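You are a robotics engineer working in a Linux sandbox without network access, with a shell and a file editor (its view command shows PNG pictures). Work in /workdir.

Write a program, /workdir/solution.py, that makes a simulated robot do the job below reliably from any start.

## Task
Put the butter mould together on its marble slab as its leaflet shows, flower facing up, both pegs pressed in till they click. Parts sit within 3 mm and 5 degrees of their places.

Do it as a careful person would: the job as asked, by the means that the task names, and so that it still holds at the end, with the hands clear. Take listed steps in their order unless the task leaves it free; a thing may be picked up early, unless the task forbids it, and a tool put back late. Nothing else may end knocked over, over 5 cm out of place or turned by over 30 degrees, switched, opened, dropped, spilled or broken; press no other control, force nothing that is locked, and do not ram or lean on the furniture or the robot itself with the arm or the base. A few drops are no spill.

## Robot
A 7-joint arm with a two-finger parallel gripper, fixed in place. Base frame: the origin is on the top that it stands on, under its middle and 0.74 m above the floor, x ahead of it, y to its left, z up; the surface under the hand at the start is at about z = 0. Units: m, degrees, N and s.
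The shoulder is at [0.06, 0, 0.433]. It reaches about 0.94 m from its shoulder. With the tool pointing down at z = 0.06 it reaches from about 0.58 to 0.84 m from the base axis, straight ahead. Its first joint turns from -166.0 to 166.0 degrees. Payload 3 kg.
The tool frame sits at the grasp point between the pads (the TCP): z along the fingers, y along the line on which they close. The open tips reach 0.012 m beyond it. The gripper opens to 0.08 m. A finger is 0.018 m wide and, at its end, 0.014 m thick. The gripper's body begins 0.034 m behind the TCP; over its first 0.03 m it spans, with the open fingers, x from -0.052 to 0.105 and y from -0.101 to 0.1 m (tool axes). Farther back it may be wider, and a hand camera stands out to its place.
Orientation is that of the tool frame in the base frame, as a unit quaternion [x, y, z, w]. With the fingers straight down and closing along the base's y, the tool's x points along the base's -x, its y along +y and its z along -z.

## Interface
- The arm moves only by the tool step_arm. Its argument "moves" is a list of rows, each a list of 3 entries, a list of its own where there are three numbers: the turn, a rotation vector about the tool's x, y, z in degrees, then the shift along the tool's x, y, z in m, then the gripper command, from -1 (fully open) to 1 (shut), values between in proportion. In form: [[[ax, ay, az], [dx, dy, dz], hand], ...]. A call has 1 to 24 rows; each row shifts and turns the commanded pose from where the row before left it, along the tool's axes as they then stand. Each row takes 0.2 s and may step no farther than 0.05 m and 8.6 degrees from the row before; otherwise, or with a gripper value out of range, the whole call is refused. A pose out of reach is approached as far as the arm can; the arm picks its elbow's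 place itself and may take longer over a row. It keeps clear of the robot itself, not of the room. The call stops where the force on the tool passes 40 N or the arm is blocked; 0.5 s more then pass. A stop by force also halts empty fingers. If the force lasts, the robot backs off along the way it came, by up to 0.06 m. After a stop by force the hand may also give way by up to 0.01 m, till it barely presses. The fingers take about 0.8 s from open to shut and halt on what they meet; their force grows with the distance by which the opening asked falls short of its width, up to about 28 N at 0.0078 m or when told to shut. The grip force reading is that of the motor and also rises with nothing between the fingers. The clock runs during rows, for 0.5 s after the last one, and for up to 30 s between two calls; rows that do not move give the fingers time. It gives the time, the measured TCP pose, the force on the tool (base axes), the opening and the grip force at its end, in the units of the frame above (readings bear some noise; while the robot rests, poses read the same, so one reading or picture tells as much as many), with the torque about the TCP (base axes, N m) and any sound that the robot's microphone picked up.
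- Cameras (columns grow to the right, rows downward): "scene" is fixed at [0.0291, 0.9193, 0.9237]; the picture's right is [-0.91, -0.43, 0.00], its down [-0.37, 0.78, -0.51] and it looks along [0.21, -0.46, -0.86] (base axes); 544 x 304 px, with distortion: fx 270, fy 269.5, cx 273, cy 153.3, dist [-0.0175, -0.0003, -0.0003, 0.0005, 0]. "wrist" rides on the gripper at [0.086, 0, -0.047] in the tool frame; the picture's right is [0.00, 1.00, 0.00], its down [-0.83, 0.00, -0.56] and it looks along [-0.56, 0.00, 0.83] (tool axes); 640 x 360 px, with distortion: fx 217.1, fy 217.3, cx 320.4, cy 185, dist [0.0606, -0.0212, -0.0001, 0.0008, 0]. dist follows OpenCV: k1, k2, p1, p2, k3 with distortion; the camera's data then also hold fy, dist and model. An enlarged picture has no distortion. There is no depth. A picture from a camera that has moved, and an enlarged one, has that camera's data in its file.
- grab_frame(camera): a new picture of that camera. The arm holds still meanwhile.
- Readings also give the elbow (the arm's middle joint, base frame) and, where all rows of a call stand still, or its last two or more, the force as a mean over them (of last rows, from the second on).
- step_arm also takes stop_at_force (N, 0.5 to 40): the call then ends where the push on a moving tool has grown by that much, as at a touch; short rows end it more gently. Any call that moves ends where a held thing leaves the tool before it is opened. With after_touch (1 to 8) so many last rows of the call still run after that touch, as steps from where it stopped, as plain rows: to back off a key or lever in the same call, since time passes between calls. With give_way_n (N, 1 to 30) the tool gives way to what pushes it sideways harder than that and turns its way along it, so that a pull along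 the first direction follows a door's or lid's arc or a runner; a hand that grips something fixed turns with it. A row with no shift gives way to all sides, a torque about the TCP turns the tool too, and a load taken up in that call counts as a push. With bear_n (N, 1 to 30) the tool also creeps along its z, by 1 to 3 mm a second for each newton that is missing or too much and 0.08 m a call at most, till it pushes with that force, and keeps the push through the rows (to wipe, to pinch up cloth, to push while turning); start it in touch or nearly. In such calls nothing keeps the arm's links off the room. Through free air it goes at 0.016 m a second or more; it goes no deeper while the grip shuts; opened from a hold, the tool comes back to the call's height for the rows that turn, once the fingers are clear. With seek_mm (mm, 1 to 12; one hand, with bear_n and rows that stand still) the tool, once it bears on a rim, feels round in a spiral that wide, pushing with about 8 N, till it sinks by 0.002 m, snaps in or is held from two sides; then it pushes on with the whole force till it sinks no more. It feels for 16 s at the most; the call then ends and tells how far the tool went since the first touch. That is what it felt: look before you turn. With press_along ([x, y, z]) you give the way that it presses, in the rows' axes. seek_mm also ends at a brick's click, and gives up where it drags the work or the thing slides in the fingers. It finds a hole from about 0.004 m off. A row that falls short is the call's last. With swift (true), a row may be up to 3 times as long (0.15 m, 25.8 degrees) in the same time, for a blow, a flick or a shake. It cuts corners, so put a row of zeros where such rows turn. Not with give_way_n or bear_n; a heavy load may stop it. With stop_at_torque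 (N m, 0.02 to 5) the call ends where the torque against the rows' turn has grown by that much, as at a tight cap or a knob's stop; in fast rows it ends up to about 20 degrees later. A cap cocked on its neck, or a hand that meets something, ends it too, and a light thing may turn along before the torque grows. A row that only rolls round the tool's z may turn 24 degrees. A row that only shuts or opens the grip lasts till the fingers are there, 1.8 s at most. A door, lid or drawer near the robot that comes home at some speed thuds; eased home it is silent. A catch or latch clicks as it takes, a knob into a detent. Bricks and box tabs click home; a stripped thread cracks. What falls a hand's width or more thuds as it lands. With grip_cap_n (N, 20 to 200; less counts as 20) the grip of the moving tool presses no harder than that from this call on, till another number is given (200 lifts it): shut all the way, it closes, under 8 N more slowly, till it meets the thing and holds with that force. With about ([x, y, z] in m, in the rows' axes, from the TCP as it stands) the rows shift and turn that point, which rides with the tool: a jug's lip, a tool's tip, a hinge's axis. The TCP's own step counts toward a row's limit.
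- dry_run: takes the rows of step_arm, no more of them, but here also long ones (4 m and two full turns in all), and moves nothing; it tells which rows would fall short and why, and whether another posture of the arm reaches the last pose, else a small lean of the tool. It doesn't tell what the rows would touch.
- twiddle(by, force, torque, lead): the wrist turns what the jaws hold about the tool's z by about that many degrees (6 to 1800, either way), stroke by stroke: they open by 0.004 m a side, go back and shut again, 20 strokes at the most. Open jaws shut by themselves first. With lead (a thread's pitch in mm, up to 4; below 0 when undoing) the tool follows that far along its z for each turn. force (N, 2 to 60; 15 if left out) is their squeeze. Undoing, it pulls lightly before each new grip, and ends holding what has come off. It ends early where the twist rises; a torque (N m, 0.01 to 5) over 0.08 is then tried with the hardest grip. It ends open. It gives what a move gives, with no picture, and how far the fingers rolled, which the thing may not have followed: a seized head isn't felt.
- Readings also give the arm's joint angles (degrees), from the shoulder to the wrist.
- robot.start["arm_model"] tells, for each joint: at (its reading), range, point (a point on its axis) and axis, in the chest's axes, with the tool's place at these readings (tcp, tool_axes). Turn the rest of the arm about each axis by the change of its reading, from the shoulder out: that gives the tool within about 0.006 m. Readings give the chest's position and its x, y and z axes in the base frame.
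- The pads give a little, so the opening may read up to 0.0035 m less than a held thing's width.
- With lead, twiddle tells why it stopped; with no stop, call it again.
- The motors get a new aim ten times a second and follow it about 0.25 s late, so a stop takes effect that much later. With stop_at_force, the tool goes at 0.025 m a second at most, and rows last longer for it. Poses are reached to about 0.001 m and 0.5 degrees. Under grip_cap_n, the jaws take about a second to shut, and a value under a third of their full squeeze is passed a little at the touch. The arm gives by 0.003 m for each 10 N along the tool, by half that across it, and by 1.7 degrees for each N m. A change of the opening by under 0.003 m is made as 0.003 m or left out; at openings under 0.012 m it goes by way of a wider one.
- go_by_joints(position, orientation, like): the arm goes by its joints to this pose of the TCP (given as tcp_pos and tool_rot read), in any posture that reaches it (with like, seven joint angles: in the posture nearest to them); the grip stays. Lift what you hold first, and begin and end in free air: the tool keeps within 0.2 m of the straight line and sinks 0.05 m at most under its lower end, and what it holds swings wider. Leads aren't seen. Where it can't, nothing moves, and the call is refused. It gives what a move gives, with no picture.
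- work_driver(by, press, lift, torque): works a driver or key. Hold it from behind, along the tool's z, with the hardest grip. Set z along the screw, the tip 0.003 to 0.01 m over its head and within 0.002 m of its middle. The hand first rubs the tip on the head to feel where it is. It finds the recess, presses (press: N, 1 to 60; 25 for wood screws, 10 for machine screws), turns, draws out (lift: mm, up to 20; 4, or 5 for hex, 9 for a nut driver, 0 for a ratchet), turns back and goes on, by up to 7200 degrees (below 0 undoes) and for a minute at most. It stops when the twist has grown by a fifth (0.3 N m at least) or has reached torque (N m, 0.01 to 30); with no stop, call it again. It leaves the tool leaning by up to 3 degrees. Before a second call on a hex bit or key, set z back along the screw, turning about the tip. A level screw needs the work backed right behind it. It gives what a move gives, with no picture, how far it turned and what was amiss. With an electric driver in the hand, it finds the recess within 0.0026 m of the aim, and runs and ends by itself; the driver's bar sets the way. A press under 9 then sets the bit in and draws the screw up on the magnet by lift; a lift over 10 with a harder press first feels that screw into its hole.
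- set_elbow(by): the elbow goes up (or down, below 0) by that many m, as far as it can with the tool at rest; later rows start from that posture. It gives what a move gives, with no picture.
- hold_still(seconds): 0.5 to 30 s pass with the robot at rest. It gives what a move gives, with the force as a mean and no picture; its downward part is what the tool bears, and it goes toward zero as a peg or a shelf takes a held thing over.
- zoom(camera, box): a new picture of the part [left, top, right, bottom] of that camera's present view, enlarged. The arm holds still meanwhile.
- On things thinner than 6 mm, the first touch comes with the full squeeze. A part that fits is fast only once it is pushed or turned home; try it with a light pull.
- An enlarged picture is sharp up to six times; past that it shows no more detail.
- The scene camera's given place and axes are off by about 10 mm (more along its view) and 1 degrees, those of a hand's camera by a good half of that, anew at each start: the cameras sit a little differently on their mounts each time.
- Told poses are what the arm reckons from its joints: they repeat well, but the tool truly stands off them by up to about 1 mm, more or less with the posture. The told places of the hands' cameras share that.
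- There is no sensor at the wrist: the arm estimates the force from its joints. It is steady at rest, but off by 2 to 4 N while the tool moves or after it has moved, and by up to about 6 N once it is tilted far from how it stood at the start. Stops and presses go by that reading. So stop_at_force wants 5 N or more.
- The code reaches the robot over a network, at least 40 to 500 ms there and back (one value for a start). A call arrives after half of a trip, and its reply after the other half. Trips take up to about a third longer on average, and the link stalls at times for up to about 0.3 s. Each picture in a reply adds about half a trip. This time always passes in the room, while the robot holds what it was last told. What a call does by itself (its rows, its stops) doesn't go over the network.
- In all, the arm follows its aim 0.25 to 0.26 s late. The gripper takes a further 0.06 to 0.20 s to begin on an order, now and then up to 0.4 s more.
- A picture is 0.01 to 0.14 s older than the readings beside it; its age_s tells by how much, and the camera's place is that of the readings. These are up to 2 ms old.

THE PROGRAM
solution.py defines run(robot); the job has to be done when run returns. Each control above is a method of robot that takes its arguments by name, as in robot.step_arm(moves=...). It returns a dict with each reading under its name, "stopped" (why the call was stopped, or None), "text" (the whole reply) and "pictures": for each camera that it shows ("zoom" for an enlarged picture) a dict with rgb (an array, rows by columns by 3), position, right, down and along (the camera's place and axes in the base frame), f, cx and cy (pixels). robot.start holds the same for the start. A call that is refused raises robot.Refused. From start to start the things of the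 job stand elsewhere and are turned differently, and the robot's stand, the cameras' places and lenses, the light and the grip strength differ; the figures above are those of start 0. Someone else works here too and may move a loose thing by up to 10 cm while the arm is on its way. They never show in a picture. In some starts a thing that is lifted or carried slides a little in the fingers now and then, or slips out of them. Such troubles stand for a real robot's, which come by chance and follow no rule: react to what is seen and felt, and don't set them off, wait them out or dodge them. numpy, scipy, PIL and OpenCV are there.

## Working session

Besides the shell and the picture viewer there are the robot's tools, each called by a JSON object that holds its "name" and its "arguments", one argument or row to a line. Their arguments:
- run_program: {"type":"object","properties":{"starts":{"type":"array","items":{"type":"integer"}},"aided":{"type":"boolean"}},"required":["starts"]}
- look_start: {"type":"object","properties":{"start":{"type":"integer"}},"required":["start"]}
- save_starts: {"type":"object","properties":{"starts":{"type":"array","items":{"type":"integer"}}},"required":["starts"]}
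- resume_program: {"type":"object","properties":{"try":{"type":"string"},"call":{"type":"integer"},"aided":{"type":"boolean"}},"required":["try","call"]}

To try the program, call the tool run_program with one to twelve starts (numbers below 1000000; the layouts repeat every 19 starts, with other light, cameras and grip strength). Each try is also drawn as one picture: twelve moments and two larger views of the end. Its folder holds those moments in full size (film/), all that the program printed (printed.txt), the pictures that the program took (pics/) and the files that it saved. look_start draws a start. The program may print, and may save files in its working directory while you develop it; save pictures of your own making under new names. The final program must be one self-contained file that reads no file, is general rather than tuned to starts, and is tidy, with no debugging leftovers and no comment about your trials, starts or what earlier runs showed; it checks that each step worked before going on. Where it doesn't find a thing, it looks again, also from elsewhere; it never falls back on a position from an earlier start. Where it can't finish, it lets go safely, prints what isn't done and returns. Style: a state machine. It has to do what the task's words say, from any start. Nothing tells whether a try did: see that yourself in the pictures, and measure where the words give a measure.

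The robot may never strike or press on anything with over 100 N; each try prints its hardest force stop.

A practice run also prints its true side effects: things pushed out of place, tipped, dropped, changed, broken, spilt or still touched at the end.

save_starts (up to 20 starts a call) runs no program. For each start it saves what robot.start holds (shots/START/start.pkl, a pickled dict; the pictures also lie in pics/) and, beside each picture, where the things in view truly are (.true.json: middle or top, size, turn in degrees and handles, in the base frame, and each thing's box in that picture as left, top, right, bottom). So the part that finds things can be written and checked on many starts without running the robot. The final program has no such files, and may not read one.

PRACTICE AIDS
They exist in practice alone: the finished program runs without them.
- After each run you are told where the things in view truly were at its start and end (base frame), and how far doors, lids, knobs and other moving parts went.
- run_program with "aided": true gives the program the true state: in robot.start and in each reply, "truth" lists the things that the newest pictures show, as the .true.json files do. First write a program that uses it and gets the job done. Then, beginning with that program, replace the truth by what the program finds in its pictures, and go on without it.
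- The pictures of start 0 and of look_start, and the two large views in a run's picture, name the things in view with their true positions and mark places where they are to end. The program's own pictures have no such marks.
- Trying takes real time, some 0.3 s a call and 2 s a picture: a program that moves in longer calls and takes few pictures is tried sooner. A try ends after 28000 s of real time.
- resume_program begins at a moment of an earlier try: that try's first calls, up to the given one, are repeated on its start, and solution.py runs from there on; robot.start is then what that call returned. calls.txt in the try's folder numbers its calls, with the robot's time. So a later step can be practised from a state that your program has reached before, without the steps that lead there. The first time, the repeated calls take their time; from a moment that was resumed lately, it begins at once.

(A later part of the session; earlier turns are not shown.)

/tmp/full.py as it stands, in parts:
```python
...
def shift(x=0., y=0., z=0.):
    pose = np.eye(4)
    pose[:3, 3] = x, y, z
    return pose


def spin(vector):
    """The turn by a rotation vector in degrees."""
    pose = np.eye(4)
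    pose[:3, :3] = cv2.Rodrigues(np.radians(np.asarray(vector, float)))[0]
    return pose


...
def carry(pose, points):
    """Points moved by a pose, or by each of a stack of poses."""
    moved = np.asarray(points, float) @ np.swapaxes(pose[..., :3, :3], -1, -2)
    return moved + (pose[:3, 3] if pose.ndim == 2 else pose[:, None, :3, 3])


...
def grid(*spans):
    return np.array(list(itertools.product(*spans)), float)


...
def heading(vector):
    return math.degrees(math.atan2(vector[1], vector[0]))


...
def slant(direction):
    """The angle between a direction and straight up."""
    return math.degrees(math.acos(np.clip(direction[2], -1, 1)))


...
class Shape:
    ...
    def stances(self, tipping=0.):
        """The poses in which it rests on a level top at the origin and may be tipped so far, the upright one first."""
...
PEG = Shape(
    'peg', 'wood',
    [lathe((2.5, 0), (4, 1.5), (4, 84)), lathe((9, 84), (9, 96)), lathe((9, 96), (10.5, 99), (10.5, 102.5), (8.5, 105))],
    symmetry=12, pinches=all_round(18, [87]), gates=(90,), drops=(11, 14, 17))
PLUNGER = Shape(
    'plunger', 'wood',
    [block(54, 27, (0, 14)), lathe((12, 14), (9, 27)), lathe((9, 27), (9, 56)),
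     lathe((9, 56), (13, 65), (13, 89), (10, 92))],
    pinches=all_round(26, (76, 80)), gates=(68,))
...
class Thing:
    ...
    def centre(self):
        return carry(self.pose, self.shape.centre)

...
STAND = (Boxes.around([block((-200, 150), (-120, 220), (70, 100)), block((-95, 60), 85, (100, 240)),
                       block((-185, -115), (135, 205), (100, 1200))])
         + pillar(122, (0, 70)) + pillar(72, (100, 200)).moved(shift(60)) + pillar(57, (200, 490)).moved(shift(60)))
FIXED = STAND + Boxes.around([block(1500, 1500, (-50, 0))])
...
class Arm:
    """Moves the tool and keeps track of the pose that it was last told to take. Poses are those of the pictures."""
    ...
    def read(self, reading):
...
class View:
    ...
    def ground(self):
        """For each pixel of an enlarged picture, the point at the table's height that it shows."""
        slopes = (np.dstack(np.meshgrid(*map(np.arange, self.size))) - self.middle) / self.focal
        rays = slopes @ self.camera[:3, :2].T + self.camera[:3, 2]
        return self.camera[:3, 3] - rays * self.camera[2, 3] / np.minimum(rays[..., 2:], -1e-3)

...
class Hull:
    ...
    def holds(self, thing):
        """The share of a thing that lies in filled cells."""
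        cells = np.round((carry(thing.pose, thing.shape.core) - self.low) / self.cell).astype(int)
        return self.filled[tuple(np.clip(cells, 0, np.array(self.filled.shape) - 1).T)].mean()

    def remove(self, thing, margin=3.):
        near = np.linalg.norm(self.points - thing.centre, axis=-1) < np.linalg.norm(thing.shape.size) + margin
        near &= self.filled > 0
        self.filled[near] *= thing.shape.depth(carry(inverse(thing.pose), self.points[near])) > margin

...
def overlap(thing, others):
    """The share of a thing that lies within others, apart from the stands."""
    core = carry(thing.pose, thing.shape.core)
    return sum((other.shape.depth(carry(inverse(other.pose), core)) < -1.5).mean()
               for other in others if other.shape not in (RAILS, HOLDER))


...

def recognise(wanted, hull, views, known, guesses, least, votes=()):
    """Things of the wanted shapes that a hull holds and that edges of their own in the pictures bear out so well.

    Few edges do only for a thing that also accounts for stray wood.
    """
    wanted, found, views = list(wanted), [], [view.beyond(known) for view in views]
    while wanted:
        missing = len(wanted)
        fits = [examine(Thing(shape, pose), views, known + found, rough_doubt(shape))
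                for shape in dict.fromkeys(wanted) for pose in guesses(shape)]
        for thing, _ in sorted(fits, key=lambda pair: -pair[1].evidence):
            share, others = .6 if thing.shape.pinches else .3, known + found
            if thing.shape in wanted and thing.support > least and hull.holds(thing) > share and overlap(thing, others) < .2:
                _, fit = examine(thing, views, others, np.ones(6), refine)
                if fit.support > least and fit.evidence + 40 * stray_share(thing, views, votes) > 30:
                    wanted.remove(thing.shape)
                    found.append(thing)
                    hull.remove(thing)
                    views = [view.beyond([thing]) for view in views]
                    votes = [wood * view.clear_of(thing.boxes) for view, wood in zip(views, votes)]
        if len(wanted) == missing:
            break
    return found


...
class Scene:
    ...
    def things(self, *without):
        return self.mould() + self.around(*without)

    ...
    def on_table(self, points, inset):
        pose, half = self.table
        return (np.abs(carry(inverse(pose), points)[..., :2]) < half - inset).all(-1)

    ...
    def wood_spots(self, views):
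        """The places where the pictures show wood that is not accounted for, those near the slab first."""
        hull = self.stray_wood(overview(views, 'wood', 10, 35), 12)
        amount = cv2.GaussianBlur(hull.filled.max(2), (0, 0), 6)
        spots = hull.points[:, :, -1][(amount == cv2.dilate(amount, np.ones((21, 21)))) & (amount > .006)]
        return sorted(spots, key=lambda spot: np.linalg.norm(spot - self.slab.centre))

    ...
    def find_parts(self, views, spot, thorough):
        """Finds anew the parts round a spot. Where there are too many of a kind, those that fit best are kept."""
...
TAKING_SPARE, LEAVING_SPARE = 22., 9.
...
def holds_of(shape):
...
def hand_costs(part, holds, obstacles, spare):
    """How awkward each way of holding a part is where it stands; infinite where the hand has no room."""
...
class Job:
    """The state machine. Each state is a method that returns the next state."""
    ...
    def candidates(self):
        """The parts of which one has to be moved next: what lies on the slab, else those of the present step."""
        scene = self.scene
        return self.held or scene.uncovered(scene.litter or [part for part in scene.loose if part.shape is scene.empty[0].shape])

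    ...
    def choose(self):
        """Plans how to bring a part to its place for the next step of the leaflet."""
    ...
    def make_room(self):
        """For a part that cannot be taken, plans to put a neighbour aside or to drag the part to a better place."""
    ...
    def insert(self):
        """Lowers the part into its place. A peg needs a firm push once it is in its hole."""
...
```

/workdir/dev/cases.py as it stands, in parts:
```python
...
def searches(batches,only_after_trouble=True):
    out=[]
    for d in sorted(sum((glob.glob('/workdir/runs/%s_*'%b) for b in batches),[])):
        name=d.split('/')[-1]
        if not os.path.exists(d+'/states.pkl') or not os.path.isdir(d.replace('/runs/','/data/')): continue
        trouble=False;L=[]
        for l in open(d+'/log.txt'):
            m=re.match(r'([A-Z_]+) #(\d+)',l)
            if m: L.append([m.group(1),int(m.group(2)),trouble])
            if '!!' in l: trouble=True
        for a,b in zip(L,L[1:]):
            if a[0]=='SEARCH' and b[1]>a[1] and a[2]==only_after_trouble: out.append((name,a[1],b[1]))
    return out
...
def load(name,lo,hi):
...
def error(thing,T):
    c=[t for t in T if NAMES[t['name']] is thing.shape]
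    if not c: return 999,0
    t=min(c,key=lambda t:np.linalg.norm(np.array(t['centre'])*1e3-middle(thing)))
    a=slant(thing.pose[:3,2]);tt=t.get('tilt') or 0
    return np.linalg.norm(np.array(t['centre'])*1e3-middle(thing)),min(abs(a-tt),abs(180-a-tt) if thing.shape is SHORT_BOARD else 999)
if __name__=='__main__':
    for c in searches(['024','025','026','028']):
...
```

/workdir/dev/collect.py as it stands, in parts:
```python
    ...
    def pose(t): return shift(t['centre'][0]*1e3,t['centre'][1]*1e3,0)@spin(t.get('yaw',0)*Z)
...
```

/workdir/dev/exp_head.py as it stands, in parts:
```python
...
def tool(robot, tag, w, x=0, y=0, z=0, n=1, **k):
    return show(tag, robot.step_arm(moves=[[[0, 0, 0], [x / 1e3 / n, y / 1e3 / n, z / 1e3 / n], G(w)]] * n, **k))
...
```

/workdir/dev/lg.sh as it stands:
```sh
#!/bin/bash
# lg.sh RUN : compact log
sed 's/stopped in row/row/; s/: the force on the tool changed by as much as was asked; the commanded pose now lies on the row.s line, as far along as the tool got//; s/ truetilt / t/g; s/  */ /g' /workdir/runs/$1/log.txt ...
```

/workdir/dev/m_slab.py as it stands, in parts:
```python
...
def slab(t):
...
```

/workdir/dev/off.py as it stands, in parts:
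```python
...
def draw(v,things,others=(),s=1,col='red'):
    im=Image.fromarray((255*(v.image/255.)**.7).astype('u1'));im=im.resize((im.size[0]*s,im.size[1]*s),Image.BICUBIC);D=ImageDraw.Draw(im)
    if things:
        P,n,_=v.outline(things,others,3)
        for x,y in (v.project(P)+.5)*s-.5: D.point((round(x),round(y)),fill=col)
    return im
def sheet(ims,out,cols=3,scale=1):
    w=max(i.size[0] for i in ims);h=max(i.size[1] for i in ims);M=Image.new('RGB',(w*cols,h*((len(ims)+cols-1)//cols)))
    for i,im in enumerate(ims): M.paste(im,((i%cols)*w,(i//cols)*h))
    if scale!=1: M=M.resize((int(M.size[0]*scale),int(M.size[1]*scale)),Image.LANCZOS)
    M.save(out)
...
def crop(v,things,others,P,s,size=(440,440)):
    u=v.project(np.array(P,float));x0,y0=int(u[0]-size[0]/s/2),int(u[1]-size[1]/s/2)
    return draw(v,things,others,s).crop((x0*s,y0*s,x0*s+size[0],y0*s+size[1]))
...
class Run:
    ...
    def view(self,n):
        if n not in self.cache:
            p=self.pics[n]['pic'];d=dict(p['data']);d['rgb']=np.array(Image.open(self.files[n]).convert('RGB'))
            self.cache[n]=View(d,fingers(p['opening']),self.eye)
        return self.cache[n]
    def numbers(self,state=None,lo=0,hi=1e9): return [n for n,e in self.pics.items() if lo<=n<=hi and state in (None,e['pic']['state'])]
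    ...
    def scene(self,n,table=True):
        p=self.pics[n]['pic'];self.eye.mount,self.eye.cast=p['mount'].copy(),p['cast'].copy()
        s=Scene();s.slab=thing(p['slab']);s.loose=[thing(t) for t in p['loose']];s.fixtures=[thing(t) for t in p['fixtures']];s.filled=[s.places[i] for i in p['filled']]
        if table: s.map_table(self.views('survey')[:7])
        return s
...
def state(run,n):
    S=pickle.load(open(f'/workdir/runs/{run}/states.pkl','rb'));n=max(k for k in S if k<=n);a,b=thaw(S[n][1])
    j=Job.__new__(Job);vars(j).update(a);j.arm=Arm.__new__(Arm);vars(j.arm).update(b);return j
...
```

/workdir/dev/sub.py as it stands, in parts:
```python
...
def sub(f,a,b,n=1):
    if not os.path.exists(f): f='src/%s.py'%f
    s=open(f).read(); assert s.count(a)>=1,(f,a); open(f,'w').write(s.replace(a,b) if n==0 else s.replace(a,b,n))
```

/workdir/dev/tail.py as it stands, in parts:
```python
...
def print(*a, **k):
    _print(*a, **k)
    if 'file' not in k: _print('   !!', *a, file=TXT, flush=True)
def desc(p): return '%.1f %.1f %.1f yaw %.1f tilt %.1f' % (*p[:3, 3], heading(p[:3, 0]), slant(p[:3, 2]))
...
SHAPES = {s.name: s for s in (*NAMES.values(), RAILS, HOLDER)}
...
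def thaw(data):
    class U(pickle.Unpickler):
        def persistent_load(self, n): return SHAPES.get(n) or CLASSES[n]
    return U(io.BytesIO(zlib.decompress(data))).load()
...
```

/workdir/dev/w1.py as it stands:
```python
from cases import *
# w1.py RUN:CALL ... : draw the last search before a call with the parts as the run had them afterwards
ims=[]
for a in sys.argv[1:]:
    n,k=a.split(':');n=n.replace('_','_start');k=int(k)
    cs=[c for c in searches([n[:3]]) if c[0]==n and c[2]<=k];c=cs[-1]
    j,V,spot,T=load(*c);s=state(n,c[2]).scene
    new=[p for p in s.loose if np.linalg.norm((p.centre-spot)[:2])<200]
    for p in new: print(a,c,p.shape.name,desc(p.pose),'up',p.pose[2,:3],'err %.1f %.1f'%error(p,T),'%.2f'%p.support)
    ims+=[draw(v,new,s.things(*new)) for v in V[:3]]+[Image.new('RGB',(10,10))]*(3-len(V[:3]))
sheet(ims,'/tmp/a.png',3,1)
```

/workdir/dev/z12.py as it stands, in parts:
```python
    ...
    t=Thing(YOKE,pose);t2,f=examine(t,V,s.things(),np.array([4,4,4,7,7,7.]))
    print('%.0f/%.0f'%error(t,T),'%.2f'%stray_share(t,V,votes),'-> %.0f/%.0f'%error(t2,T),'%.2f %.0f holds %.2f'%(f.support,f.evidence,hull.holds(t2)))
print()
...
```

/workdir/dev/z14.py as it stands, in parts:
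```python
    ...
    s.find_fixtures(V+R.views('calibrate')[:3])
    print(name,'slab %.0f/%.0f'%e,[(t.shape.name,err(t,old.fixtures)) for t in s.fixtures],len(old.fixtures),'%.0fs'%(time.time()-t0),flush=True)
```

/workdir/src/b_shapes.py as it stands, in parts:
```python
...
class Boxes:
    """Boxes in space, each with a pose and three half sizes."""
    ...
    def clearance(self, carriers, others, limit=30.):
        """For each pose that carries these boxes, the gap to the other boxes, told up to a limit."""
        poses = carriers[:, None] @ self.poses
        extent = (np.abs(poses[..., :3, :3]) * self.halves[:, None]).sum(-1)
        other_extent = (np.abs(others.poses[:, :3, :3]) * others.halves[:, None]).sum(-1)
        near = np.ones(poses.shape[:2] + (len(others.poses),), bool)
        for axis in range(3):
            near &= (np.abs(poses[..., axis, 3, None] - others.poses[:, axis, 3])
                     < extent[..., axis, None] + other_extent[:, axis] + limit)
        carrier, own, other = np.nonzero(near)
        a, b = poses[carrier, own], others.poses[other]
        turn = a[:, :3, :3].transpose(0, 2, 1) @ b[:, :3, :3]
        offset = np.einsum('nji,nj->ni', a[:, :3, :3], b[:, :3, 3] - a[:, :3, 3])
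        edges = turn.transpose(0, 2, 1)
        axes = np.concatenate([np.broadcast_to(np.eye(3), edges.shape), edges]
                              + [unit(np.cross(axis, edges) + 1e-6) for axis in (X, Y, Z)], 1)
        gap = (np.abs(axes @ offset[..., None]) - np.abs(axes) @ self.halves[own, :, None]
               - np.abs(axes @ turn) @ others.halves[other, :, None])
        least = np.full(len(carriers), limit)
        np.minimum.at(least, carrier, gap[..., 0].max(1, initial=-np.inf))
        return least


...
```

```bash
cd /workdir/dev; cat > w4.py <<'E'
from cases import *
ims=[]
for a in sys.argv[1:]:
    n,k=a.split(':');j=state(n.replace('_','_start'),int(k));s=j.scene
    for part in j.candidates():
        h=holds_of(part.shape)
        print(a,part.shape.name,'free',np.isfinite(hand_costs(part,h,FIXED,TAKING_SPARE)).sum(),'unknown',np.isfinite(hand_costs(part,h,FIXED+s.unknown,TAKING_SPARE)).sum())
        for t in s.things(part):
            if np.linalg.norm(t.centre-part.centre)<300: print('  ',t.shape.name,desc(t.pose),np.isfinite(hand_costs(part,h,FIXED+t.boxes,TAKING_SPARE)).sum())
    im=Image.new('RGB',(800,900),'white');D=ImageDraw.Draw(im)
    def px(p): return (p[0]*.7+250,450-p[1]*.7)
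    for p in s.ground[s.bare]: D.point(px(p),fill='green')
    for B,col in [(s.unknown,'gray'),(STAND,'black')]+[(t.boxes,'blue' if t in s.fixtures else 'red') for t in s.things()]:
        for p,hh in zip(B.poses,B.halves):
            c=carry(p,grid((-1,1),(-1,1),(-1,1))*hh)[:,:2];c=c[ConvexHull(c,qhull_options='QJ').vertices];D.polygon([px(x) for x in c],outline=col)
    ims.append(im)
sheet(ims,'/tmp/a.png',2)
E
OMP_NUM_THREADS=1 python w4.py 034_91:229 034_83:438
```

```text
034_91:229 yoke free 16 unknown 16
   tray 121.6 -317.7 0.0 yaw 45.1 tilt 0.0 0
   peg holder 103.3 -418.2 8.3 yaw 0.5 tilt 1.0 16
   peg holder 140.5 -382.1 8.3 yaw 0.3 tilt 0.3 16
   peg 104.6 -418.8 7.6 yaw -0.7 tilt 0.2 14
   peg 139.5 -383.1 7.6 yaw -0.5 tilt 0.4 12
   plunger 238.2 -278.6 7.7 yaw 163.4 tilt 0.1 16
034_83:438 peg free 27 unknown 25
   tray 308.7 -73.9 0.5 yaw 90.0 tilt 0.0 0
   peg holder 367.0 -167.8 8.6 yaw 0.2 tilt 0.9 27
   peg holder 367.6 -116.7 8.6 yaw 1.2 tilt 1.4 27
```

View /tmp/a.png

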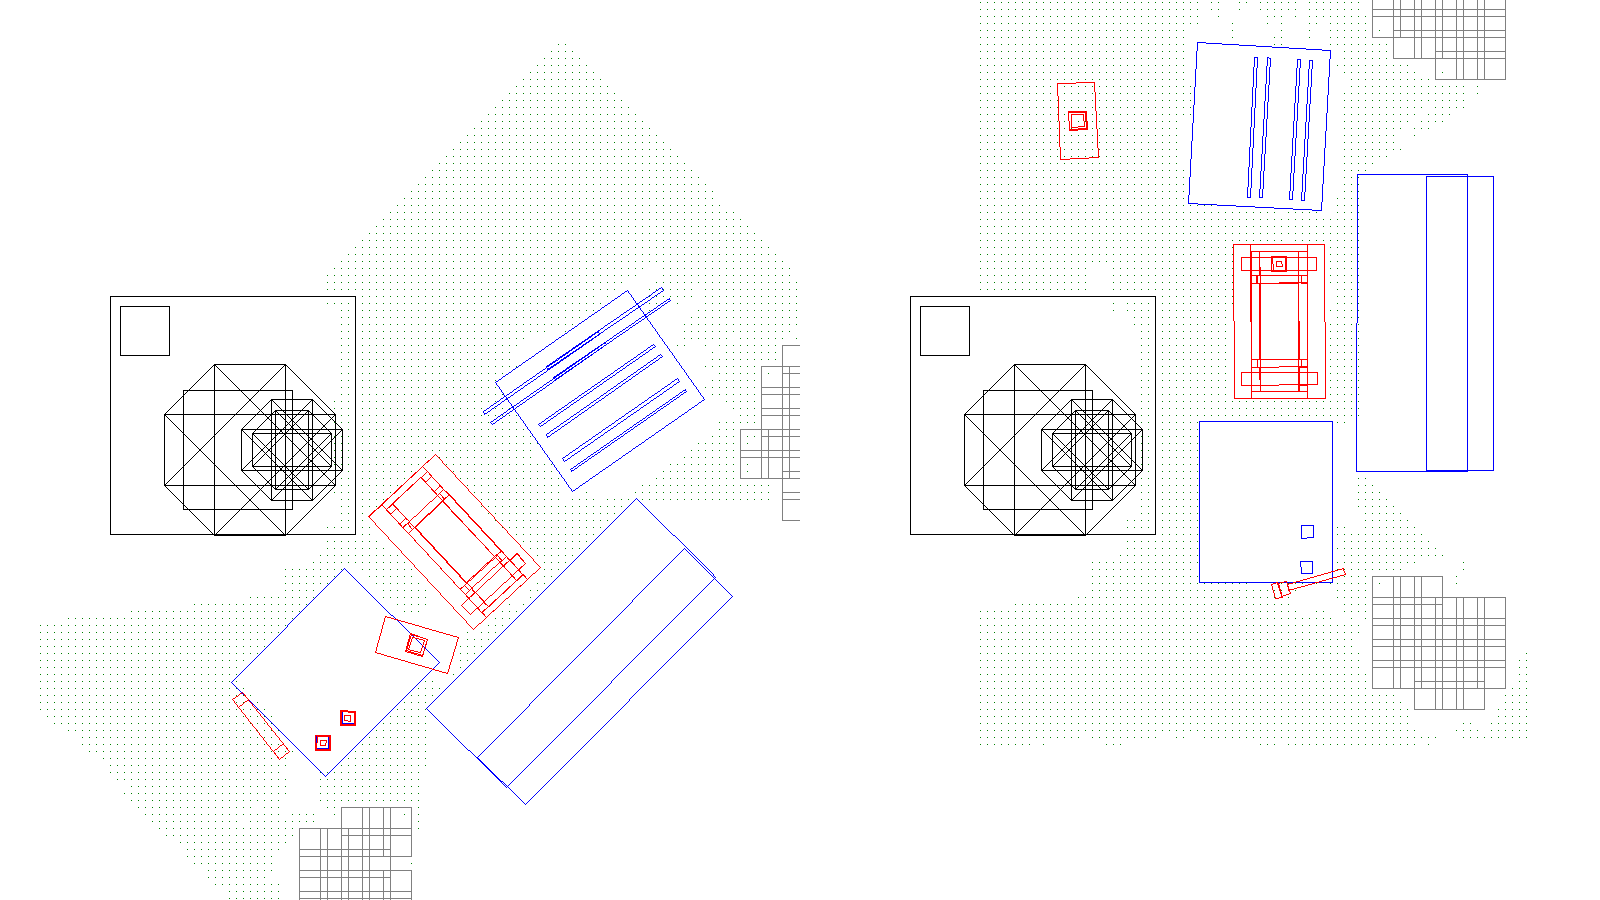

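```bash
cd /workdir; for d in runs/028_* runs/034_start{76,77,79,80,85}; do if grep -q "!!" $d/log.txt; then echo "== $d $(grep -c 'not done' $d/log.txt)"; grep -E "!!|plan .*(rest|w 0|tilt [3-9][0-9])" $d/log.txt | grep -v "not done" | sed 's/ q \[.*//; s/  */ /g' | cut -c1-120 | uniq | head -24; fi; done
```

```text
== runs/028_start39 6
 plan plunger cost 1.8 hold [ 0. 0. 76.] tilt 20 w 26 drop 0.0 rest -20.0 470.0 0.0 yaw 99.7 tilt 0.0
 plan flower print cost 7.4 hold [ 0.6 -1.6 30.3] tilt 45 w 0 drop 0.0 rest 257.6 -65.3 8.4 yaw 90.1 tilt 1.4
 !! bring: the part slipped out of the fingers
 plan flower print cost 8.3 hold [ 0. 0. 17.5] tilt 1 w 54 drop 0.0 rest 160.0 -370.0 0.0 yaw -164.9 tilt 0.0
 !! bring: the part slipped out of the fingers
 !! search: there is no place to look from
 plan short board cost 6.9 hold [ 0. 9. 58.] tilt 1 w 63 drop 0.0 rest 300.0 -390.0 0.0 yaw 166.6 tilt 0.0
 !! approach: the short board is not where it was
 !! search: there is no place to look from
 plan short board cost 13.1 hold [ 0. 0. 58.] tilt 1 w 63 drop 0.0 rest 300.0 -390.0 0.0 yaw -13.4 tilt 0.0
 !! grip: the fingers did not close squarely on the short board
 !! search: there is no place to look from
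 !! make_room: there is no way to take the short board
 !! search: there is no place to look from
 !! make_room: there is no way to take the short board
 !! search: there is no place to look from
== runs/028_start57 2
 plan short board cost 2.2 hold [-10. 0. 64.] tilt 30 w 10 drop 0.0 seat
 !! press: something was still between the fingers
 !! press: the peg does not click
 !! inspect: a peg is not in its place
 !! approach: the peg is not where it was
 plan plunger cost 0.2 hold [ 0. 0. 80.] tilt 0 w 26 drop 0.0 rest 20.0 470.0 0.0 yaw 94.9 tilt 0.0
 !! approach: the peg is not where it was
 !! insert: the peg does not go into its place
 !! inspect: a yoke is not in its place
 plan peg cost 0.5 hold [-1.3 -0.1 88.5] tilt 0 w 18 drop 0.0 rest 371.3 126.4 6.2 yaw -134.9 tilt 1.5
 plan yoke cost 9.0 hold [44. 0. 14.] tilt 41 w 18 drop 0.0 rest -17.7 648.4 53.8 yaw -174.7 tilt 90.0
 !! approach: the yoke is not where it was
 plan yoke cost 9.2 hold [24. 8. 20.] tilt 59 w 16 drop 0.0 rest -17.7 648.4 53.8 yaw -174.7 tilt 90.0
 plan yoke cost 5.6 hold [44. 0. 31.] tilt 60 w 18 drop 5.5 seat
 !! approach: the yoke is not where it was
 plan yoke cost 6.0 hold [30. 0. 33.] tilt 30 w 18 drop 5.5 seat
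 !! approach: the peg is not where it was
 !! grip: the fingers did not close squarely on the peg
 plan plunger cost 0.2 hold [ 0. 0. 80.] tilt 0 w 26 drop 0.0 rest -40.0 470.0 0.0 yaw 102.0 tilt 0.0
 !! approach: the peg is not where it was
== runs/028_start59 0
 plan short board cost 2.6 hold [-10. 0. 64.] tilt 30 w 10 drop 0.0 seat
 !! bring: the part slipped out of the fingers
 plan yoke cost 11.0 hold [ 0. 8. 20.] tilt 1 w 16 drop 0.0 rest 62.2 470.8 9.0 yaw 87.6 tilt 90.0
 plan yoke cost 8.6 hold [24. 8. 20.] tilt 40 w 16 drop 0.0 rest 66.9 457.9 53.8 yaw -137.4 tilt 90.0
 plan yoke cost 5.8 hold [44. 0. 31.] tilt 60 w 18 drop 5.5 seat
== runs/028_start61 3
 !! press: something was still between the fingers
 !! press: the peg does not click
== runs/028_start65 0
 !! bring: the part slipped out of the fingers
 !! approach: the long board is not where it was
 !! bring: the part slipped out of the fingers
== runs/028_start67 0
 !! align: the mould does not look as it should
 !! inspect: the slab is not where it was
 plan flower print cost 3.4 hold [40.5 0.2 17.7] tilt 0 w 54 drop 0.0 rest 400.0 350.0 0.0 yaw 45.8 tilt 0.0
 plan peg cost 4.4 hold [ 0. 0. 89.] tilt 30 w 18 drop 12 seat
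== runs/028_start73 0
 !! bring: the part slipped out of the fingers
 !! approach: the yoke is not where it was
 plan yoke cost 9.2 hold [ 0. 8. 20.] tilt 1 w 16 drop 0.0 rest 367.2 342.4 9.0 yaw 45.9 tilt 90.0
 plan yoke cost 8.8 hold [24. 8. 20.] tilt 40 w 16 drop 0.0 rest 362.2 329.7 53.8 yaw -179.1 tilt 90.0
 plan yoke cost 5.5 hold [44. 0. 31.] tilt 60 w 18 drop 5.5 seat
 !! bring: the part slipped out of the fingers
 plan yoke cost 8.5 hold [30. 0. 14.] tilt 34 w 18 drop 0.0 rest 379.7 347.8 53.8 yaw 90.9 tilt 90.0
 plan yoke cost 6.3 hold [44. 0. 31.] tilt 50 w 18 drop 5.5 seat
== runs/028_start74 0
 !! bring: the part slipped out of the fingers
 plan short board cost 7.8 hold [-20. -12. 35.] tilt 20 w 70 drop 0.0 rest 84.7 465.3 5.0 yaw 45.0 tilt 90.0
 plan short board cost 5.3 hold [ 0. -12. 58.] tilt 20 w 63 drop 0.0 rest 60.0 490.0 0.0 yaw -90.0 tilt 0.0
 !! bring: the part slipped out of the fingers
 plan short board cost 8.2 hold [ 20. -12. 35.] tilt 20 w 70 drop 0.0 rest -28.4 390.5 31.5 yaw 144.2 tilt 90.0
 !! bring: the part slipped out of the fingers
 plan short board cost 4.9 hold [ 0. -12. 58.] tilt 20 w 63 drop 0.0 rest 60.0 490.0 0.0 yaw -90.0 tilt 0.0
== runs/034_start76 0
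 !! FORCED DROP flower print 219.8 275.9 82.5 yaw 98.5 tilt 10.1
 !! bring: forced
 plan short board cost 2.2 hold [-10. 0. 64.] tilt 30 w 10 drop 0.0 seat
 !! FORCED DROP yoke 269.2 158.7 79.2 yaw -3.1 tilt 4.8
 !! bring: forced
 plan yoke cost 12.7 hold [ 0. 8. 20.] tilt 9 w 16 drop 0.0 rest 6.6 621.7 53.8 yaw 138.8 tilt 90.0
 plan yoke cost 6.1 hold [44. 0. 31.] tilt 60 w 18 drop 5.5 seat
== runs/034_start77 0
 plan plunger cost 1.3 hold [ 0. 0. 80.] tilt 20 w 26 drop 0.0 rest -20.0 470.0 0.0 yaw -80.3 tilt 0.0
 plan flower print cost 7.8 hold [22. 4.7 29.2] tilt 20 w 0 drop 0.0 rest 277.4 -36.8 7.8 yaw 89.8 tilt 1.3
 plan flower print cost 7.3 hold [-15. 0. 17.5] tilt 10 w 54 drop 0.0 rest -20.0 470.0 0.0 yaw 99.7 tilt 0.0
 !! bring: the part slipped out of the fingers
 plan flower print cost 7.7 hold [-15. 0. 17.5] tilt 1 w 54 drop 0.0 rest 100.0 -370.0 0.0 yaw -83.8 tilt 0.0
 plan short board cost 3.3 hold [-10. 0. 64.] tilt 30 w 10 drop 0.0 seat
 !! FORCED DROP short board 147.2 361.4 95.2 yaw 87.5 tilt 3.5
 !! bring: forced
 plan short board cost 10.1 hold [ 0. -12. 58.] tilt 11 w 63 drop 0.0 rest 334.0 -398.1 5.0 yaw 76.6 tilt 90.0
 plan short board cost 7.2 hold [ 0. -12. 58.] tilt 20 w 63 drop 0.0 rest 300.0 -390.0 0.0 yaw -13.4 tilt 0.0
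 plan short board cost 2.1 hold [ 0. 0. 64.] tilt 30 w 10 drop 0.0 seat
 plan peg cost 5.1 hold [ 4.5 -0. 87. ] tilt 30 w 18 drop 11 seat
 !! FORCED DROP peg 311.9 -196.9 81.0 yaw 1.9 tilt 1.8
 !! bring: forced
 plan peg cost 8.1 hold [-8. 0. 87.] tilt 38 w 18 drop 11 seat
== runs/034_start79 0
 !! FORCED DROP yoke 63.7 -312.4 66.1 yaw 139.6 tilt 4.6
 !! bring: forced
 !! FORCED DROP plunger 248.3 -295.8 82.0 yaw 41.5 tilt 2.2
 !! bring: forced
== runs/034_start80 0
 !! FORCED DROP yoke 75.2 -312.4 48.3 yaw 134.9 tilt 8.9
 !! bring: forced
 !! FORCED DROP peg 146.5 -369.0 50.2 yaw 1.3 tilt 0.3
 !! bring: forced
== runs/034_start85 0
 !! FORCED DROP flower print 130.4 -235.0 54.5 yaw 44.9 tilt 0.1
 !! bring: forced
 !! FORCED DROP long board 559.0 -7.9 75.1 yaw -130.0 tilt 3.7
 !! bring: forced
 !! approach: the long board is not where it was
 !! bring: the part slipped out of the fingers
```

```bash
cd /workdir; dev/lg.sh 034_start81 | sed -n '30,40p' | cut -c1-220; dev/lg.sh 034_start83 | sed -n '1,32p' | cut -c1-200; cat dev/z18.py | head -30
```

```text
 flower print 257.7 -23.4 8.4 yaw 89.9 tilt 0.3 [err [-2.3 -0.4 0.4] -0 t0]
GRIP #45 t=153 real=695
 #47 step_arm stopped=row 13 heard=None f=[0.6, 0.5, 0.2] tcp=[258.8 -54. 35.8] w=76.1 q=[ 11. 36. -12. 157. 124. 21. -35.]
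 !! grip: the fingers did not close squarely on the flower print
CHOOSE #49 t=162 real=721
SEARCH #49 t=162 real=721
 flower print 258.0 -22.7 7.4 yaw 90.1 tilt 0.3 [err [-2. 0.3 -0.6] 0 t0]
 long board 355.7 441.4 7.7 yaw -90.1 tilt 0.1 [err [-2.4 -0.5 -0.3] -0 t0]
 long board 289.8 441.4 8.4 yaw 89.9 tilt 4.4 [err [-5.2 -0.5 0.3] -0 t0]
 short board 236.9 386.9 8.6 yaw 90.0 tilt 1.1 [err [-1.7 -0.3 0.5] -0 t0]
 short board 236.5 496.7 8.4 yaw 89.7 tilt 0.7 [err [-1.8 -0.5 0.4] -0 t0]
SURVEY #0 t=0 real=0
 slab 325.8 179.8 -9.2 yaw 90.0 tilt 0.1 [err [-3.2 -5.2 -9.2] 0 t0]
CALIBRATE #14 t=21 real=135
 slab 328.2 185.2 0.2 yaw 90.1 tilt 0.1 [err [-0.8 0.2 0.2] 0 t0]
 leaflet 538.1 180.9 3.0 yaw -90.0 tilt 0.1 [err [-2.1 1. 2. ] -0 t0]
 tray 308.7 -73.9 0.5 yaw 90.0 tilt 0.0 [err [ -1.3 1.1 -12.5] -0 t0]
 tray 299.1 461.9 0.7 yaw 86.7 tilt 0.1 [err [-0.9 0.9 -4.3] -0 t0]
 mount [ 5.9 -3. -9.2] [-1.06, -0.64, -0.25] cast [0.05000000074505806, 0.0, -0.029999999329447746] unknown 64 leads [280 -70 34] [320 470 34] [ 0 200 34] [ -30 -110 34] [530 640 34] [-50 750 34]
SEARCH #27 t=70 real=343
 flower print 259.0 -22.3 9.5 yaw 90.0 tilt 1.8 [err [-0.8 0.8 1.5] 0 t0]
 yoke 279.2 -168.7 8.3 yaw -0.2 tilt 0.6 [err [-0.7 1.2 0.3] -0 t0]
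 yoke 279.4 -118.5 8.1 yaw -0.1 tilt 0.9 [err [-0.5 1.3 0.1] -0 t0]
 peg 367.0 -167.8 8.6 yaw 0.2 tilt 0.9 [err [-2.4 1.7 1.1] 0 t0]
 peg 367.6 -116.7 8.6 yaw 1.2 tilt 1.4 [err [-2. 2.1 1.1] 0 t0]
 plunger 397.4 -32.2 8.3 yaw 91.9 tilt 0.3 [err [-1.8 0.8 0.3] -0 t0]
SEARCH #34 t=84 real=415
 flower print 259.0 -22.3 9.5 yaw 90.0 tilt 1.8 [err [-0.8 0.8 1.5] 0 t0]
 long board 358.7 457.0 8.4 yaw -93.3 tilt 0.4 [err [-1.4 -0.8 0.4] -0 t0]
 long board 298.1 460.7 9.7 yaw 86.9 tilt 0.3 [err [-1.7 -0.3 1.7] -0 t0]
 short board 239.1 408.6 12.4 yaw 86.9 tilt 2.8 [err [ 0.5 -0. 4.3] -0 t0]
 short board 245.3 518.3 11.9 yaw 86.9 tilt 2.9 [err [ 0.6 -1.2 3.8] -0 t0]
 yoke 279.2 -168.7 8.3 yaw -0.2 tilt 0.6 [err [-0.7 1.2 0.3] -0 t0]
 yoke 279.4 -118.5 8.1 yaw -0.1 tilt 0.9 [err [-0.5 1.3 0.1] -0 t0]
 peg 367.0 -167.8 8.6 yaw 0.2 tilt 0.9 [err [-2.4 1.7 1.1] 0 t0]
 peg 367.6 -116.7 8.6 yaw 1.2 tilt 1.4 [err [-2. 2.1 1.1] 0 t0]
 plunger 397.4 -32.2 8.3 yaw 91.9 tilt 0.3 [err [-1.8 0.8 0.3] -0 t0]
CHOOSE #41 t=117 real=585
 plan flower print cost 3.8 hold [-30. 0. 19.5] tilt 2 w 54 drop 0 seat q [ -41. 39. 9. 152. -143. 12. -160.] [ 23. 37. 11. 159. 23. -17. 100.]
APPROACH #41 t=117 real=590
 flower print 261.2 -24.4 7.3 yaw 89.7 tilt 0.4 [err [ 1.2 -1.4 -0.7] -0 t0]
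GRIP #46 t=156 real=683
 width 53.2 q [ -44. 40. 11. 152. -148. 14. -157.]
import sys,re,glob,numpy as np
np.set_printoptions(precision=1,suppress=True)
for d in sorted(sum((glob.glob('/workdir/runs/%s_*'%b) for b in sys.argv[1:]),[])):
    L=open(d+'/log.txt').read();a=L.split('CHOOSE')[0];last=a.split('SEARCH')[-1]
    E=np.array([[float(x) for x in m.split()] for m in re.findall(r'err \[([^\]]*)\]',last)])
    if len(E): print(d[-11:],a.count('SEARCH'),len(E),np.median(E,0),re.findall(r'mount (\[[^\]]*\] \[[^\]]*\])',a),re.findall(r'slab .*err (\[[^\]]*\])',a)[-1:])
```

```bash
cd /workdir/dev; cat > w5.py <<'E'
# planner study on fallen parts: w5.py K SHAPE [count] [seed]
from cases import *
import full
def bases():
    if not os.path.exists('/tmp/bases.pkl'):
        B={}
        for b in ('034','028','026'):
            for d in sorted(glob.glob('/workdir/runs/%s_*'%b)):
                n=d.split('/')[-1];k=int(n.split('start')[1])%19
                if k in B or not os.path.exists(d+'/states.pkl'): continue
                S=pickle.load(open(d+'/states.pkl','rb'));c=min(c for c in S if S[c][0] in('approach','make_room'))
                if len(thaw(S[c][1])[0]['scene'].loose)==10: B[k]=S[c][1]
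        pickle.dump(B,open('/tmp/bases.pkl','wb'))
    return pickle.load(open('/tmp/bases.pkl','rb'))
def job(data):
    a,b=thaw(data);j=Job.__new__(Job);vars(j).update(a);j.arm=Arm.__new__(Arm);vars(j.arm).update(b)
    for t in j.scene.loose+j.scene.fixtures+j.scene.places+[j.scene.slab]: vars(t).setdefault('slack',False)
    j.shunned=[];j.leads=[];return j
def heights(s,part):
    H=np.zeros((300,300),np.float32);o=part.centre[:2]-150
    B=sum((t.boxes for t in s.things(part)),STAND+s.unknown)
    for p,h in zip(B.poses,B.halves):
        c=carry(p,grid((-1,1),(-1,1),(-1,1))*h);m=np.zeros_like(H)
        cv2.fillConvexPoly(m,cv2.convexHull(np.clip(c[:,:2]-o,-5000,5000).round().astype(np.int32)),float(c[:,2].max()));H=np.maximum(H,m)
    return H,o
def settle(s,part,rnd):
    H,o=heights(s,part);sh=part.shape;P=np.concatenate([sh.points[::2],sh.skin])-sh.centre;c=part.centre[:2];R=Rotation.from_matrix(part.pose[:3,:3])
    def z(R):
        q=R.apply(P);u=np.clip((q[:,:2]+c-o).round().astype(int),0,299);return (H[u[:,1],u[:,0]]-q[:,2]).max()
    best=z(R)
    for i in range(900):
        R2=Rotation.from_rotvec(np.append(rnd.normal(0,1.5 if i<600 else .4,2),0),degrees=True)*R;v=z(R2)
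        if v<best: best,R=v,R2
    p=np.eye(4);p[:3,:3]=R.as_matrix();p[:3,3]=np.append(c,best)-R.apply(sh.centre);part.pose=p
    return carry(p,sh.corners)[:,2].min()
def case(B,name,i):
    rnd=np.random.default_rng(i);k=sorted(B)[i%len(B)];j=job(B[k]);s=j.scene;sh=SHAPES[name]
    idx=rnd.choice([n for n,p in enumerate(s.places) if p.shape is sh])
    for p in s.places[:idx]:
        c=[t for t in s.loose if t.shape is p.shape];s.loose.remove(c[rnd.integers(len(c))]);s.filled.append(p)
    c=[t for t in s.loose if t.shape is sh];part=c[rnd.integers(len(c))]
    for t in c:
        if t is not part: s.loose.remove(t);s.filled.append(s.places[idx]);idx+=1
    home=part.pose.copy();c0=part.centre
    while 1:
        share=rnd.choice([0,0,rnd.uniform(0,.7)]);xy=c0*(1-share)+share*s.slab.centre+rnd.normal(0,28,3)
        st=[p for p in sh.stances() if carry(p,sh.centre)[2]<(45 if sh is PLUNGER else 20)];st=st[rnd.integers(len(st))]
        part.pose=shift(*xy[:2])@spin((heading(home[:3,0])+(rnd.uniform(0,360) if sh is PEG else rnd.normal(0,25)+180*rnd.integers(2)))*Z)@spin(180*rnd.integers(2)*Z)@st
        low=settle(s,part,rnd)
        if low<19 and part.centre[2]<(55 if sh is PLUNGER else 40) and s.on_table(part.centre,30): return k,j,part,rnd
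def play(j,part,rnd):
    s=j.scene;out=[]
    for r in range(7):
        nxt=j.choose()
        if nxt.__name__=='make_room':
            try: nxt=j.make_room()
            except NoWay: return False,out
        if nxt.__name__!='approach': return False,out+[nxt.__name__]
        t=j.transfer;tool=t.part.pose@t.hold
        out.append('%s%s w%d t%.0f>%.0f c%.0f'%('' if t.part is part else t.part.shape.name[:4]+':','seat' if t.goal.place else 'rest' if t.width else 'drag',t.width,slant(-tool[:3,2]),slant(-(t.goal.pose@t.hold)[:3,2]),t.cost))
        if t.goal.place: return True,out
        t.part.pose=t.goal.pose.copy()
        if not t.width: settle(s,t.part,rnd)
    return False,out
if __name__=='__main__':
    B=bases();k,n=int(sys.argv[1]),int(sys.argv[3]);first=int(sys.argv[4]) if len(sys.argv)>4 else 0
    for name in sys.argv[2].replace('_',' ').split(','):
        good=0;T=time.time();L=list(range(first,first+n))[k::2]
        for i in L:
            lay,j,part,rnd=case(B,name,i);d='%s up %s'%(part.centre.round(),part.pose[2,:3].round(1));t0=time.time();ok,out=play(j,part,rnd);good+=ok
            if not ok or os.environ.get('V'): print(name[:5],i,'L%d'%lay,d,'%.0fs'%(time.time()-t0),'OK' if ok else 'FAIL',' | '.join(out),flush=True)
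        print('##',name,good,'of',len(L),'%.0fs'%(time.time()-T),flush=True)
E
export OMP_NUM_THREADS=1; python -c "
from w5 import *
print(sorted(bases()))"; (timeout 500 python w5.py 0 yoke,short_board 20 > /tmp/o0 2>&1 &) ; sleep 3; timeout 500 python w5.py 1 peg,flower_print 20 > /tmp/o1 2>&1; sleep 20; cat /tmp/o0 /tmp/o1
```

```text
[0, 1, 2, 3, 4, 5, 6, 7, 8, 9, 10, 11, 12, 13, 14, 15, 16, 17, 18]
yoke 16 L16 [ 125. -361.   22.] up [0.1 0.  1. ] 96s FAIL plun:rest w26 t0>0 c0 | plun:rest w26 t0>0 c0 | plun:rest w26 t0>0 c0 | plun:rest w26 t0>0 c0 | plun:rest w26 t0>0 c0 | plun:rest w26 t0>0 c0 | plun:rest w26 t0>0 c0
## yoke 9 of 10 125s
short 2 L2 [173. 863.   9.] up [-0.  -1.   0.1] 14s FAIL 
short 6 L6 [246. 822.  24.] up [-0. -1. -0.] 41s FAIL 
## short board 8 of 10 87s
peg 1 L1 [ 333. -200.   16.] up [-0.6  0.8  0.1] 35s FAIL 
peg 5 L5 [ 400. -116.   15.] up [-0.6  0.8 -0.2] 29s FAIL 
peg 7 L7 [ 349. -141.   28.] up [ 0.3  0.9 -0.3] 30s FAIL 
peg 9 L9 [ 136. -430.   25.] up [-0.5  0.8 -0.3] 42s FAIL 
peg 11 L11 [361.  65.  16.] up [-0.5  0.9  0.1] 25s FAIL 
peg 15 L15 [ 151. -397.   17.] up [-1.   0.3  0.1] 43s FAIL 
peg 19 L0 [388.  90.  11.] up [-0.6  0.8 -0. ] 22s FAIL 
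## peg 3 of 10 298s
flowe 1 L1 [226. -31.  23.] up [-0.2 -0.  -1. ] 16s FAIL 
flowe 5 L5 [252. -11.  15.] up [ 0.  0. -1.] 36s FAIL 
## flower print 8 of 10 80s
```

```bash
cd /workdir/dev; export OMP_NUM_THREADS=1; python w1.py 034_89:143; cat > w6.py <<'E'
from cases import *
R=Run('034_start89');j=state('034_start89',162);R.eye.mount,R.eye.cast=j.eye.mount,j.eye.cast
V=[R.view(n) for n in R.numbers('search',143,162) if R.pics[n]['call']=='grab_frame']
print(len(V),j.scene.wood_spots(V),desc(j.scene.table[0]),j.scene.table[1])
a=Image.open('/tmp/a.png')
sheet([a.crop((640*i,0,640*i+640,360)) for i in range(3)]+[draw(v,j.scene.fixtures[:1]) for v in V[2:5]],'/tmp/a.png',3)
E
python w6.py
```

```text
034_89:143 ('034_start89', 136, 142) short board 409.6 57.3 7.8 yaw 44.9 tilt 0.4 up [ 0.   -0.01  1.  ] err 0.8 0.4 0.73
034_89:143 ('034_start89', 136, 142) short board 487.4 134.8 8.4 yaw 44.7 tilt 0.3 up [-0.   -0.01  1.  ] err 1.3 0.3 0.71
7 [array([ 110, -350,   34]), array([110, 150,  34]), array([ 470, -450,   34]), array([-170, -100,   34]), array([800,  30,  34])] 297.5 -112.5 0.0 yaw 45.0 tilt 0.0 [597.51 388.91]
```

View /tmp/a.png

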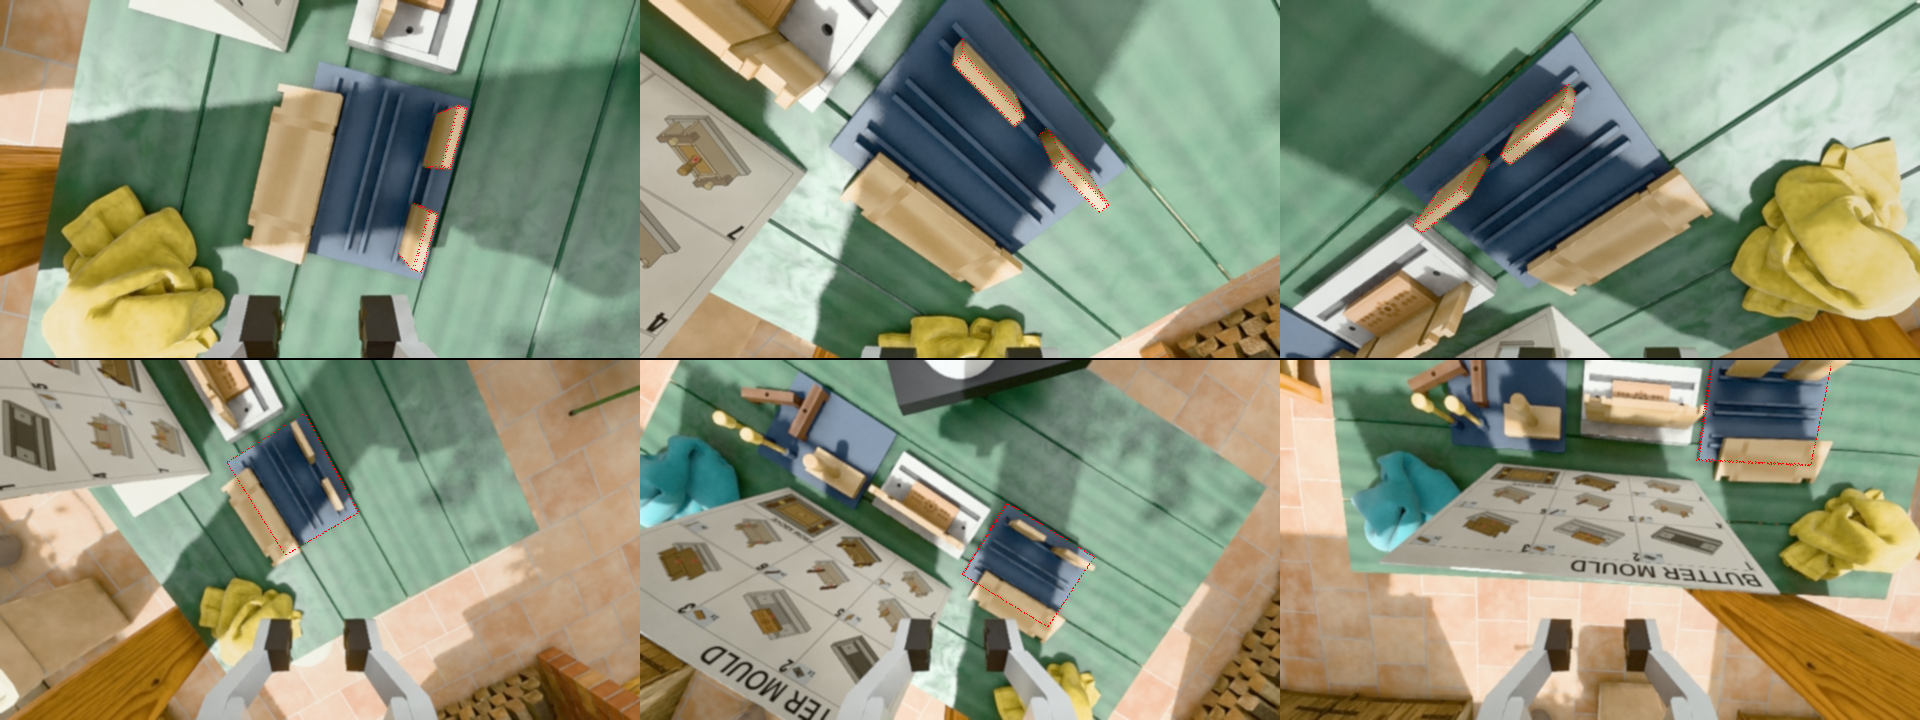

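```bash
cd /workdir/dev; export OMP_NUM_THREADS=1; cat > w7.py <<'E'
from cases import *
import full
n,k=sys.argv[1].split(':');n=n.replace('_','_start');c=[c for c in searches([n[:3]]) if c[0]==n and c[1]==int(k)][0]
j,V,spot,T=load(*c);s=j.scene
_t,_e,_r=full.tumbled,full.examine,full.recognise
def tumbled(shape,cells,*a):
    r=_t(shape,cells,*a);print('tumbled',shape.name,len(cells),cells.mean(0).round(),['%.0f/%.0f'%error(Thing(shape,p),T) for p in r]);return r
def examine(t,v,o,d,f=locate):
    r=_e(t,v,o,d,f);fr=sys._getframe(2)
    if error(r[0],T)[0]<12 and t.shape.name==sys.argv[2].replace('_',' '): print('  ',sys._getframe(1).f_code.co_name,fr.f_code.co_name,'%.0f/%.0f'%error(t,T),'-> %.1f/%.0f'%error(r[0],T),r[0].pose[2,:3],'%.2f %.0f'%(r[1].support,r[1].evidence),'hull %.2f'%HULL.holds(r[0]),'ov %.2f'%overlap(r[0],o))
    return r
def recognise(w,h,*a):
    global HULL;HULL=h;print('recognise',[x.name for x in w]);return _r(w,h,*a)
full.tumbled,full.examine,full.recognise=tumbled,examine,recognise
s.find_parts(V,spot,True)
E
python w7.py 034_89:136 long_board
```

```text
recognise ['long board', 'short board', 'short board', 'yoke', 'yoke', 'peg', 'peg', 'plunger']
recognise ['long board', 'short board']
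tumbled long board 43991 [686.  18.  60.] ['20/28', '206/29', '207/10', '200/8', '198/56', '209/16', '15/45', '212/56', '209/51', '201/36', '199/51', '207/10']
tumbled long board 1515 [487. 135.  44.] ['175/98', '158/68', '158/68', '172/70', '158/68', '186/61', '176/56', '176/64', '177/16', '178/63', '160/69', '162/71']
tumbled long board 453 [410.  56.  52.] ['168/97', '164/68', '173/94', '169/62', '173/63', '157/93', '166/88', '178/42', '168/68', '179/80', '170/59', '173/103']
   anyhow recognise 15/45 -> 10.8/34 [0.05 0.95 0.3 ] 0.56 66 hull 0.94 ov 0.00
   recognise recognise 18/24 -> 7.1/24 [0.   0.99 0.13] 0.66 73 hull 1.00 ov 0.01
   recognise recognise 11/34 -> 2.2/34 [-0.01  0.95  0.3 ] 0.75 123 hull 1.00 ov 0.00
tumbled short board 43991 [686.  18.  60.] ['165/87', '161/86', '161/84', '151/86', '163/90', '156/80', '153/86', '158/82', '156/88', '159/85', '154/84', '153/82']
tumbled short board 1515 [487. 135.  44.] ['2/72', '2/5', '5/86', '4/43', '7/22', '8/84', '10/62', '14/2', '13/72', '7/71', '12/79', '11/23']
tumbled short board 453 [410.  56.  52.] ['4/9', '7/84', '4/72', '15/4', '9/1', '6/60', '9/89', '10/22', '7/51', '11/83', '14/24', '8/13']
   recognise recognise 2/34 -> 2.2/34 [-0.01  0.95  0.3 ] 0.75 124 hull 1.00 ov 0.00
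   settled find_parts 2/34 -> 2.1/34 [-0.01  0.95  0.3 ] 0.75 178 hull 0.00 ov 0.00
   settled find_parts 2/0 -> 1.8/1 [-0.01 -0.96 -0.28] 0.79 229 hull 0.02 ov 0.00
   settled find_parts 2/0 -> 1.7/1 [ 0.01  0.96 -0.28] 0.87 197 hull 0.01 ov 0.00
   settled find_parts 2/34 -> 2.0/34 [ 0.01 -0.95  0.3 ] 0.70 194 hull 0.00 ov 0.00
   settled find_parts 2/1 -> 1.8/1 [-0.01 -0.96 -0.28] 0.79 228 hull 0.02 ov 0.00
```

```bash
cd /workdir; cat dev/sub.py; cat > /tmp/e1.py <<'E'
import sys;sys.path.insert(0,'/workdir/dev')
from sub import sub
sub('b_shapes','''        near = np.ones(poses.shape[:2] + (len(others.poses),), bool)
''','''        low, high = (poses[..., :3, 3] - extent).min((0, 1), initial=1e9), (poses[..., :3, 3] + extent).max((0, 1), initial=-1e9)
        about = (np.abs(others.poses[:, :3, 3] - (low + high) / 2) < (high - low) / 2 + other_extent + limit).all(1)
        others, other_extent = Boxes(others.poses[about], others.halves[about]), other_extent[about]
        near = np.ones(poses.shape[:2] + (len(others.poses),), bool)
''') if 'near = np.ones(poses' in open('/workdir/src/b_shapes.py').read() else sub('a_base','''        near = np.ones(poses.shape[:2] + (len(others.poses),), bool)
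''','''        low, high = (poses[..., :3, 3] - extent).min((0, 1), initial=1e9), (poses[..., :3, 3] + extent).max((0, 1), initial=-1e9)
        about = (np.abs(others.poses[:, :3, 3] - (low + high) / 2) < (high - low) / 2 + other_extent + limit).all(1)
        others, other_extent = Boxes(others.poses[about], others.halves[about]), other_extent[about]
        near = np.ones(poses.shape[:2] + (len(others.poses),), bool)
''')
E
python /tmp/e1.py; grep -n "about" src/*.py | head -5
```

```text
import os; os.chdir('/workdir')
def sub(f,a,b,n=1):
    if not os.path.exists(f): f='src/%s.py'%f
    s=open(f).read(); assert s.count(a)>=1,(f,a); open(f,'w').write(s.replace(a,b) if n==0 else s.replace(a,b,n))
src/a_base.py:161:    """A stack of rotation matrices about the y (1) or z (2) axis."""
src/b_shapes.py:34:        about = (np.abs(others.poses[:, :3, 3] - (low + high) / 2) < (high - low) / 2 + other_extent + limit).all(1)
src/b_shapes.py:35:        others, other_extent = Boxes(others.poses[about], others.halves[about]), other_extent[about]
src/b_shapes.py:88:    Gates are the heights over its place at which a part is about to pass something closely; drops are
src/d_vision.py:39:    """What is learnt about the hand's camera: where it truly sits in its told frame, and its colour cast."""
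```

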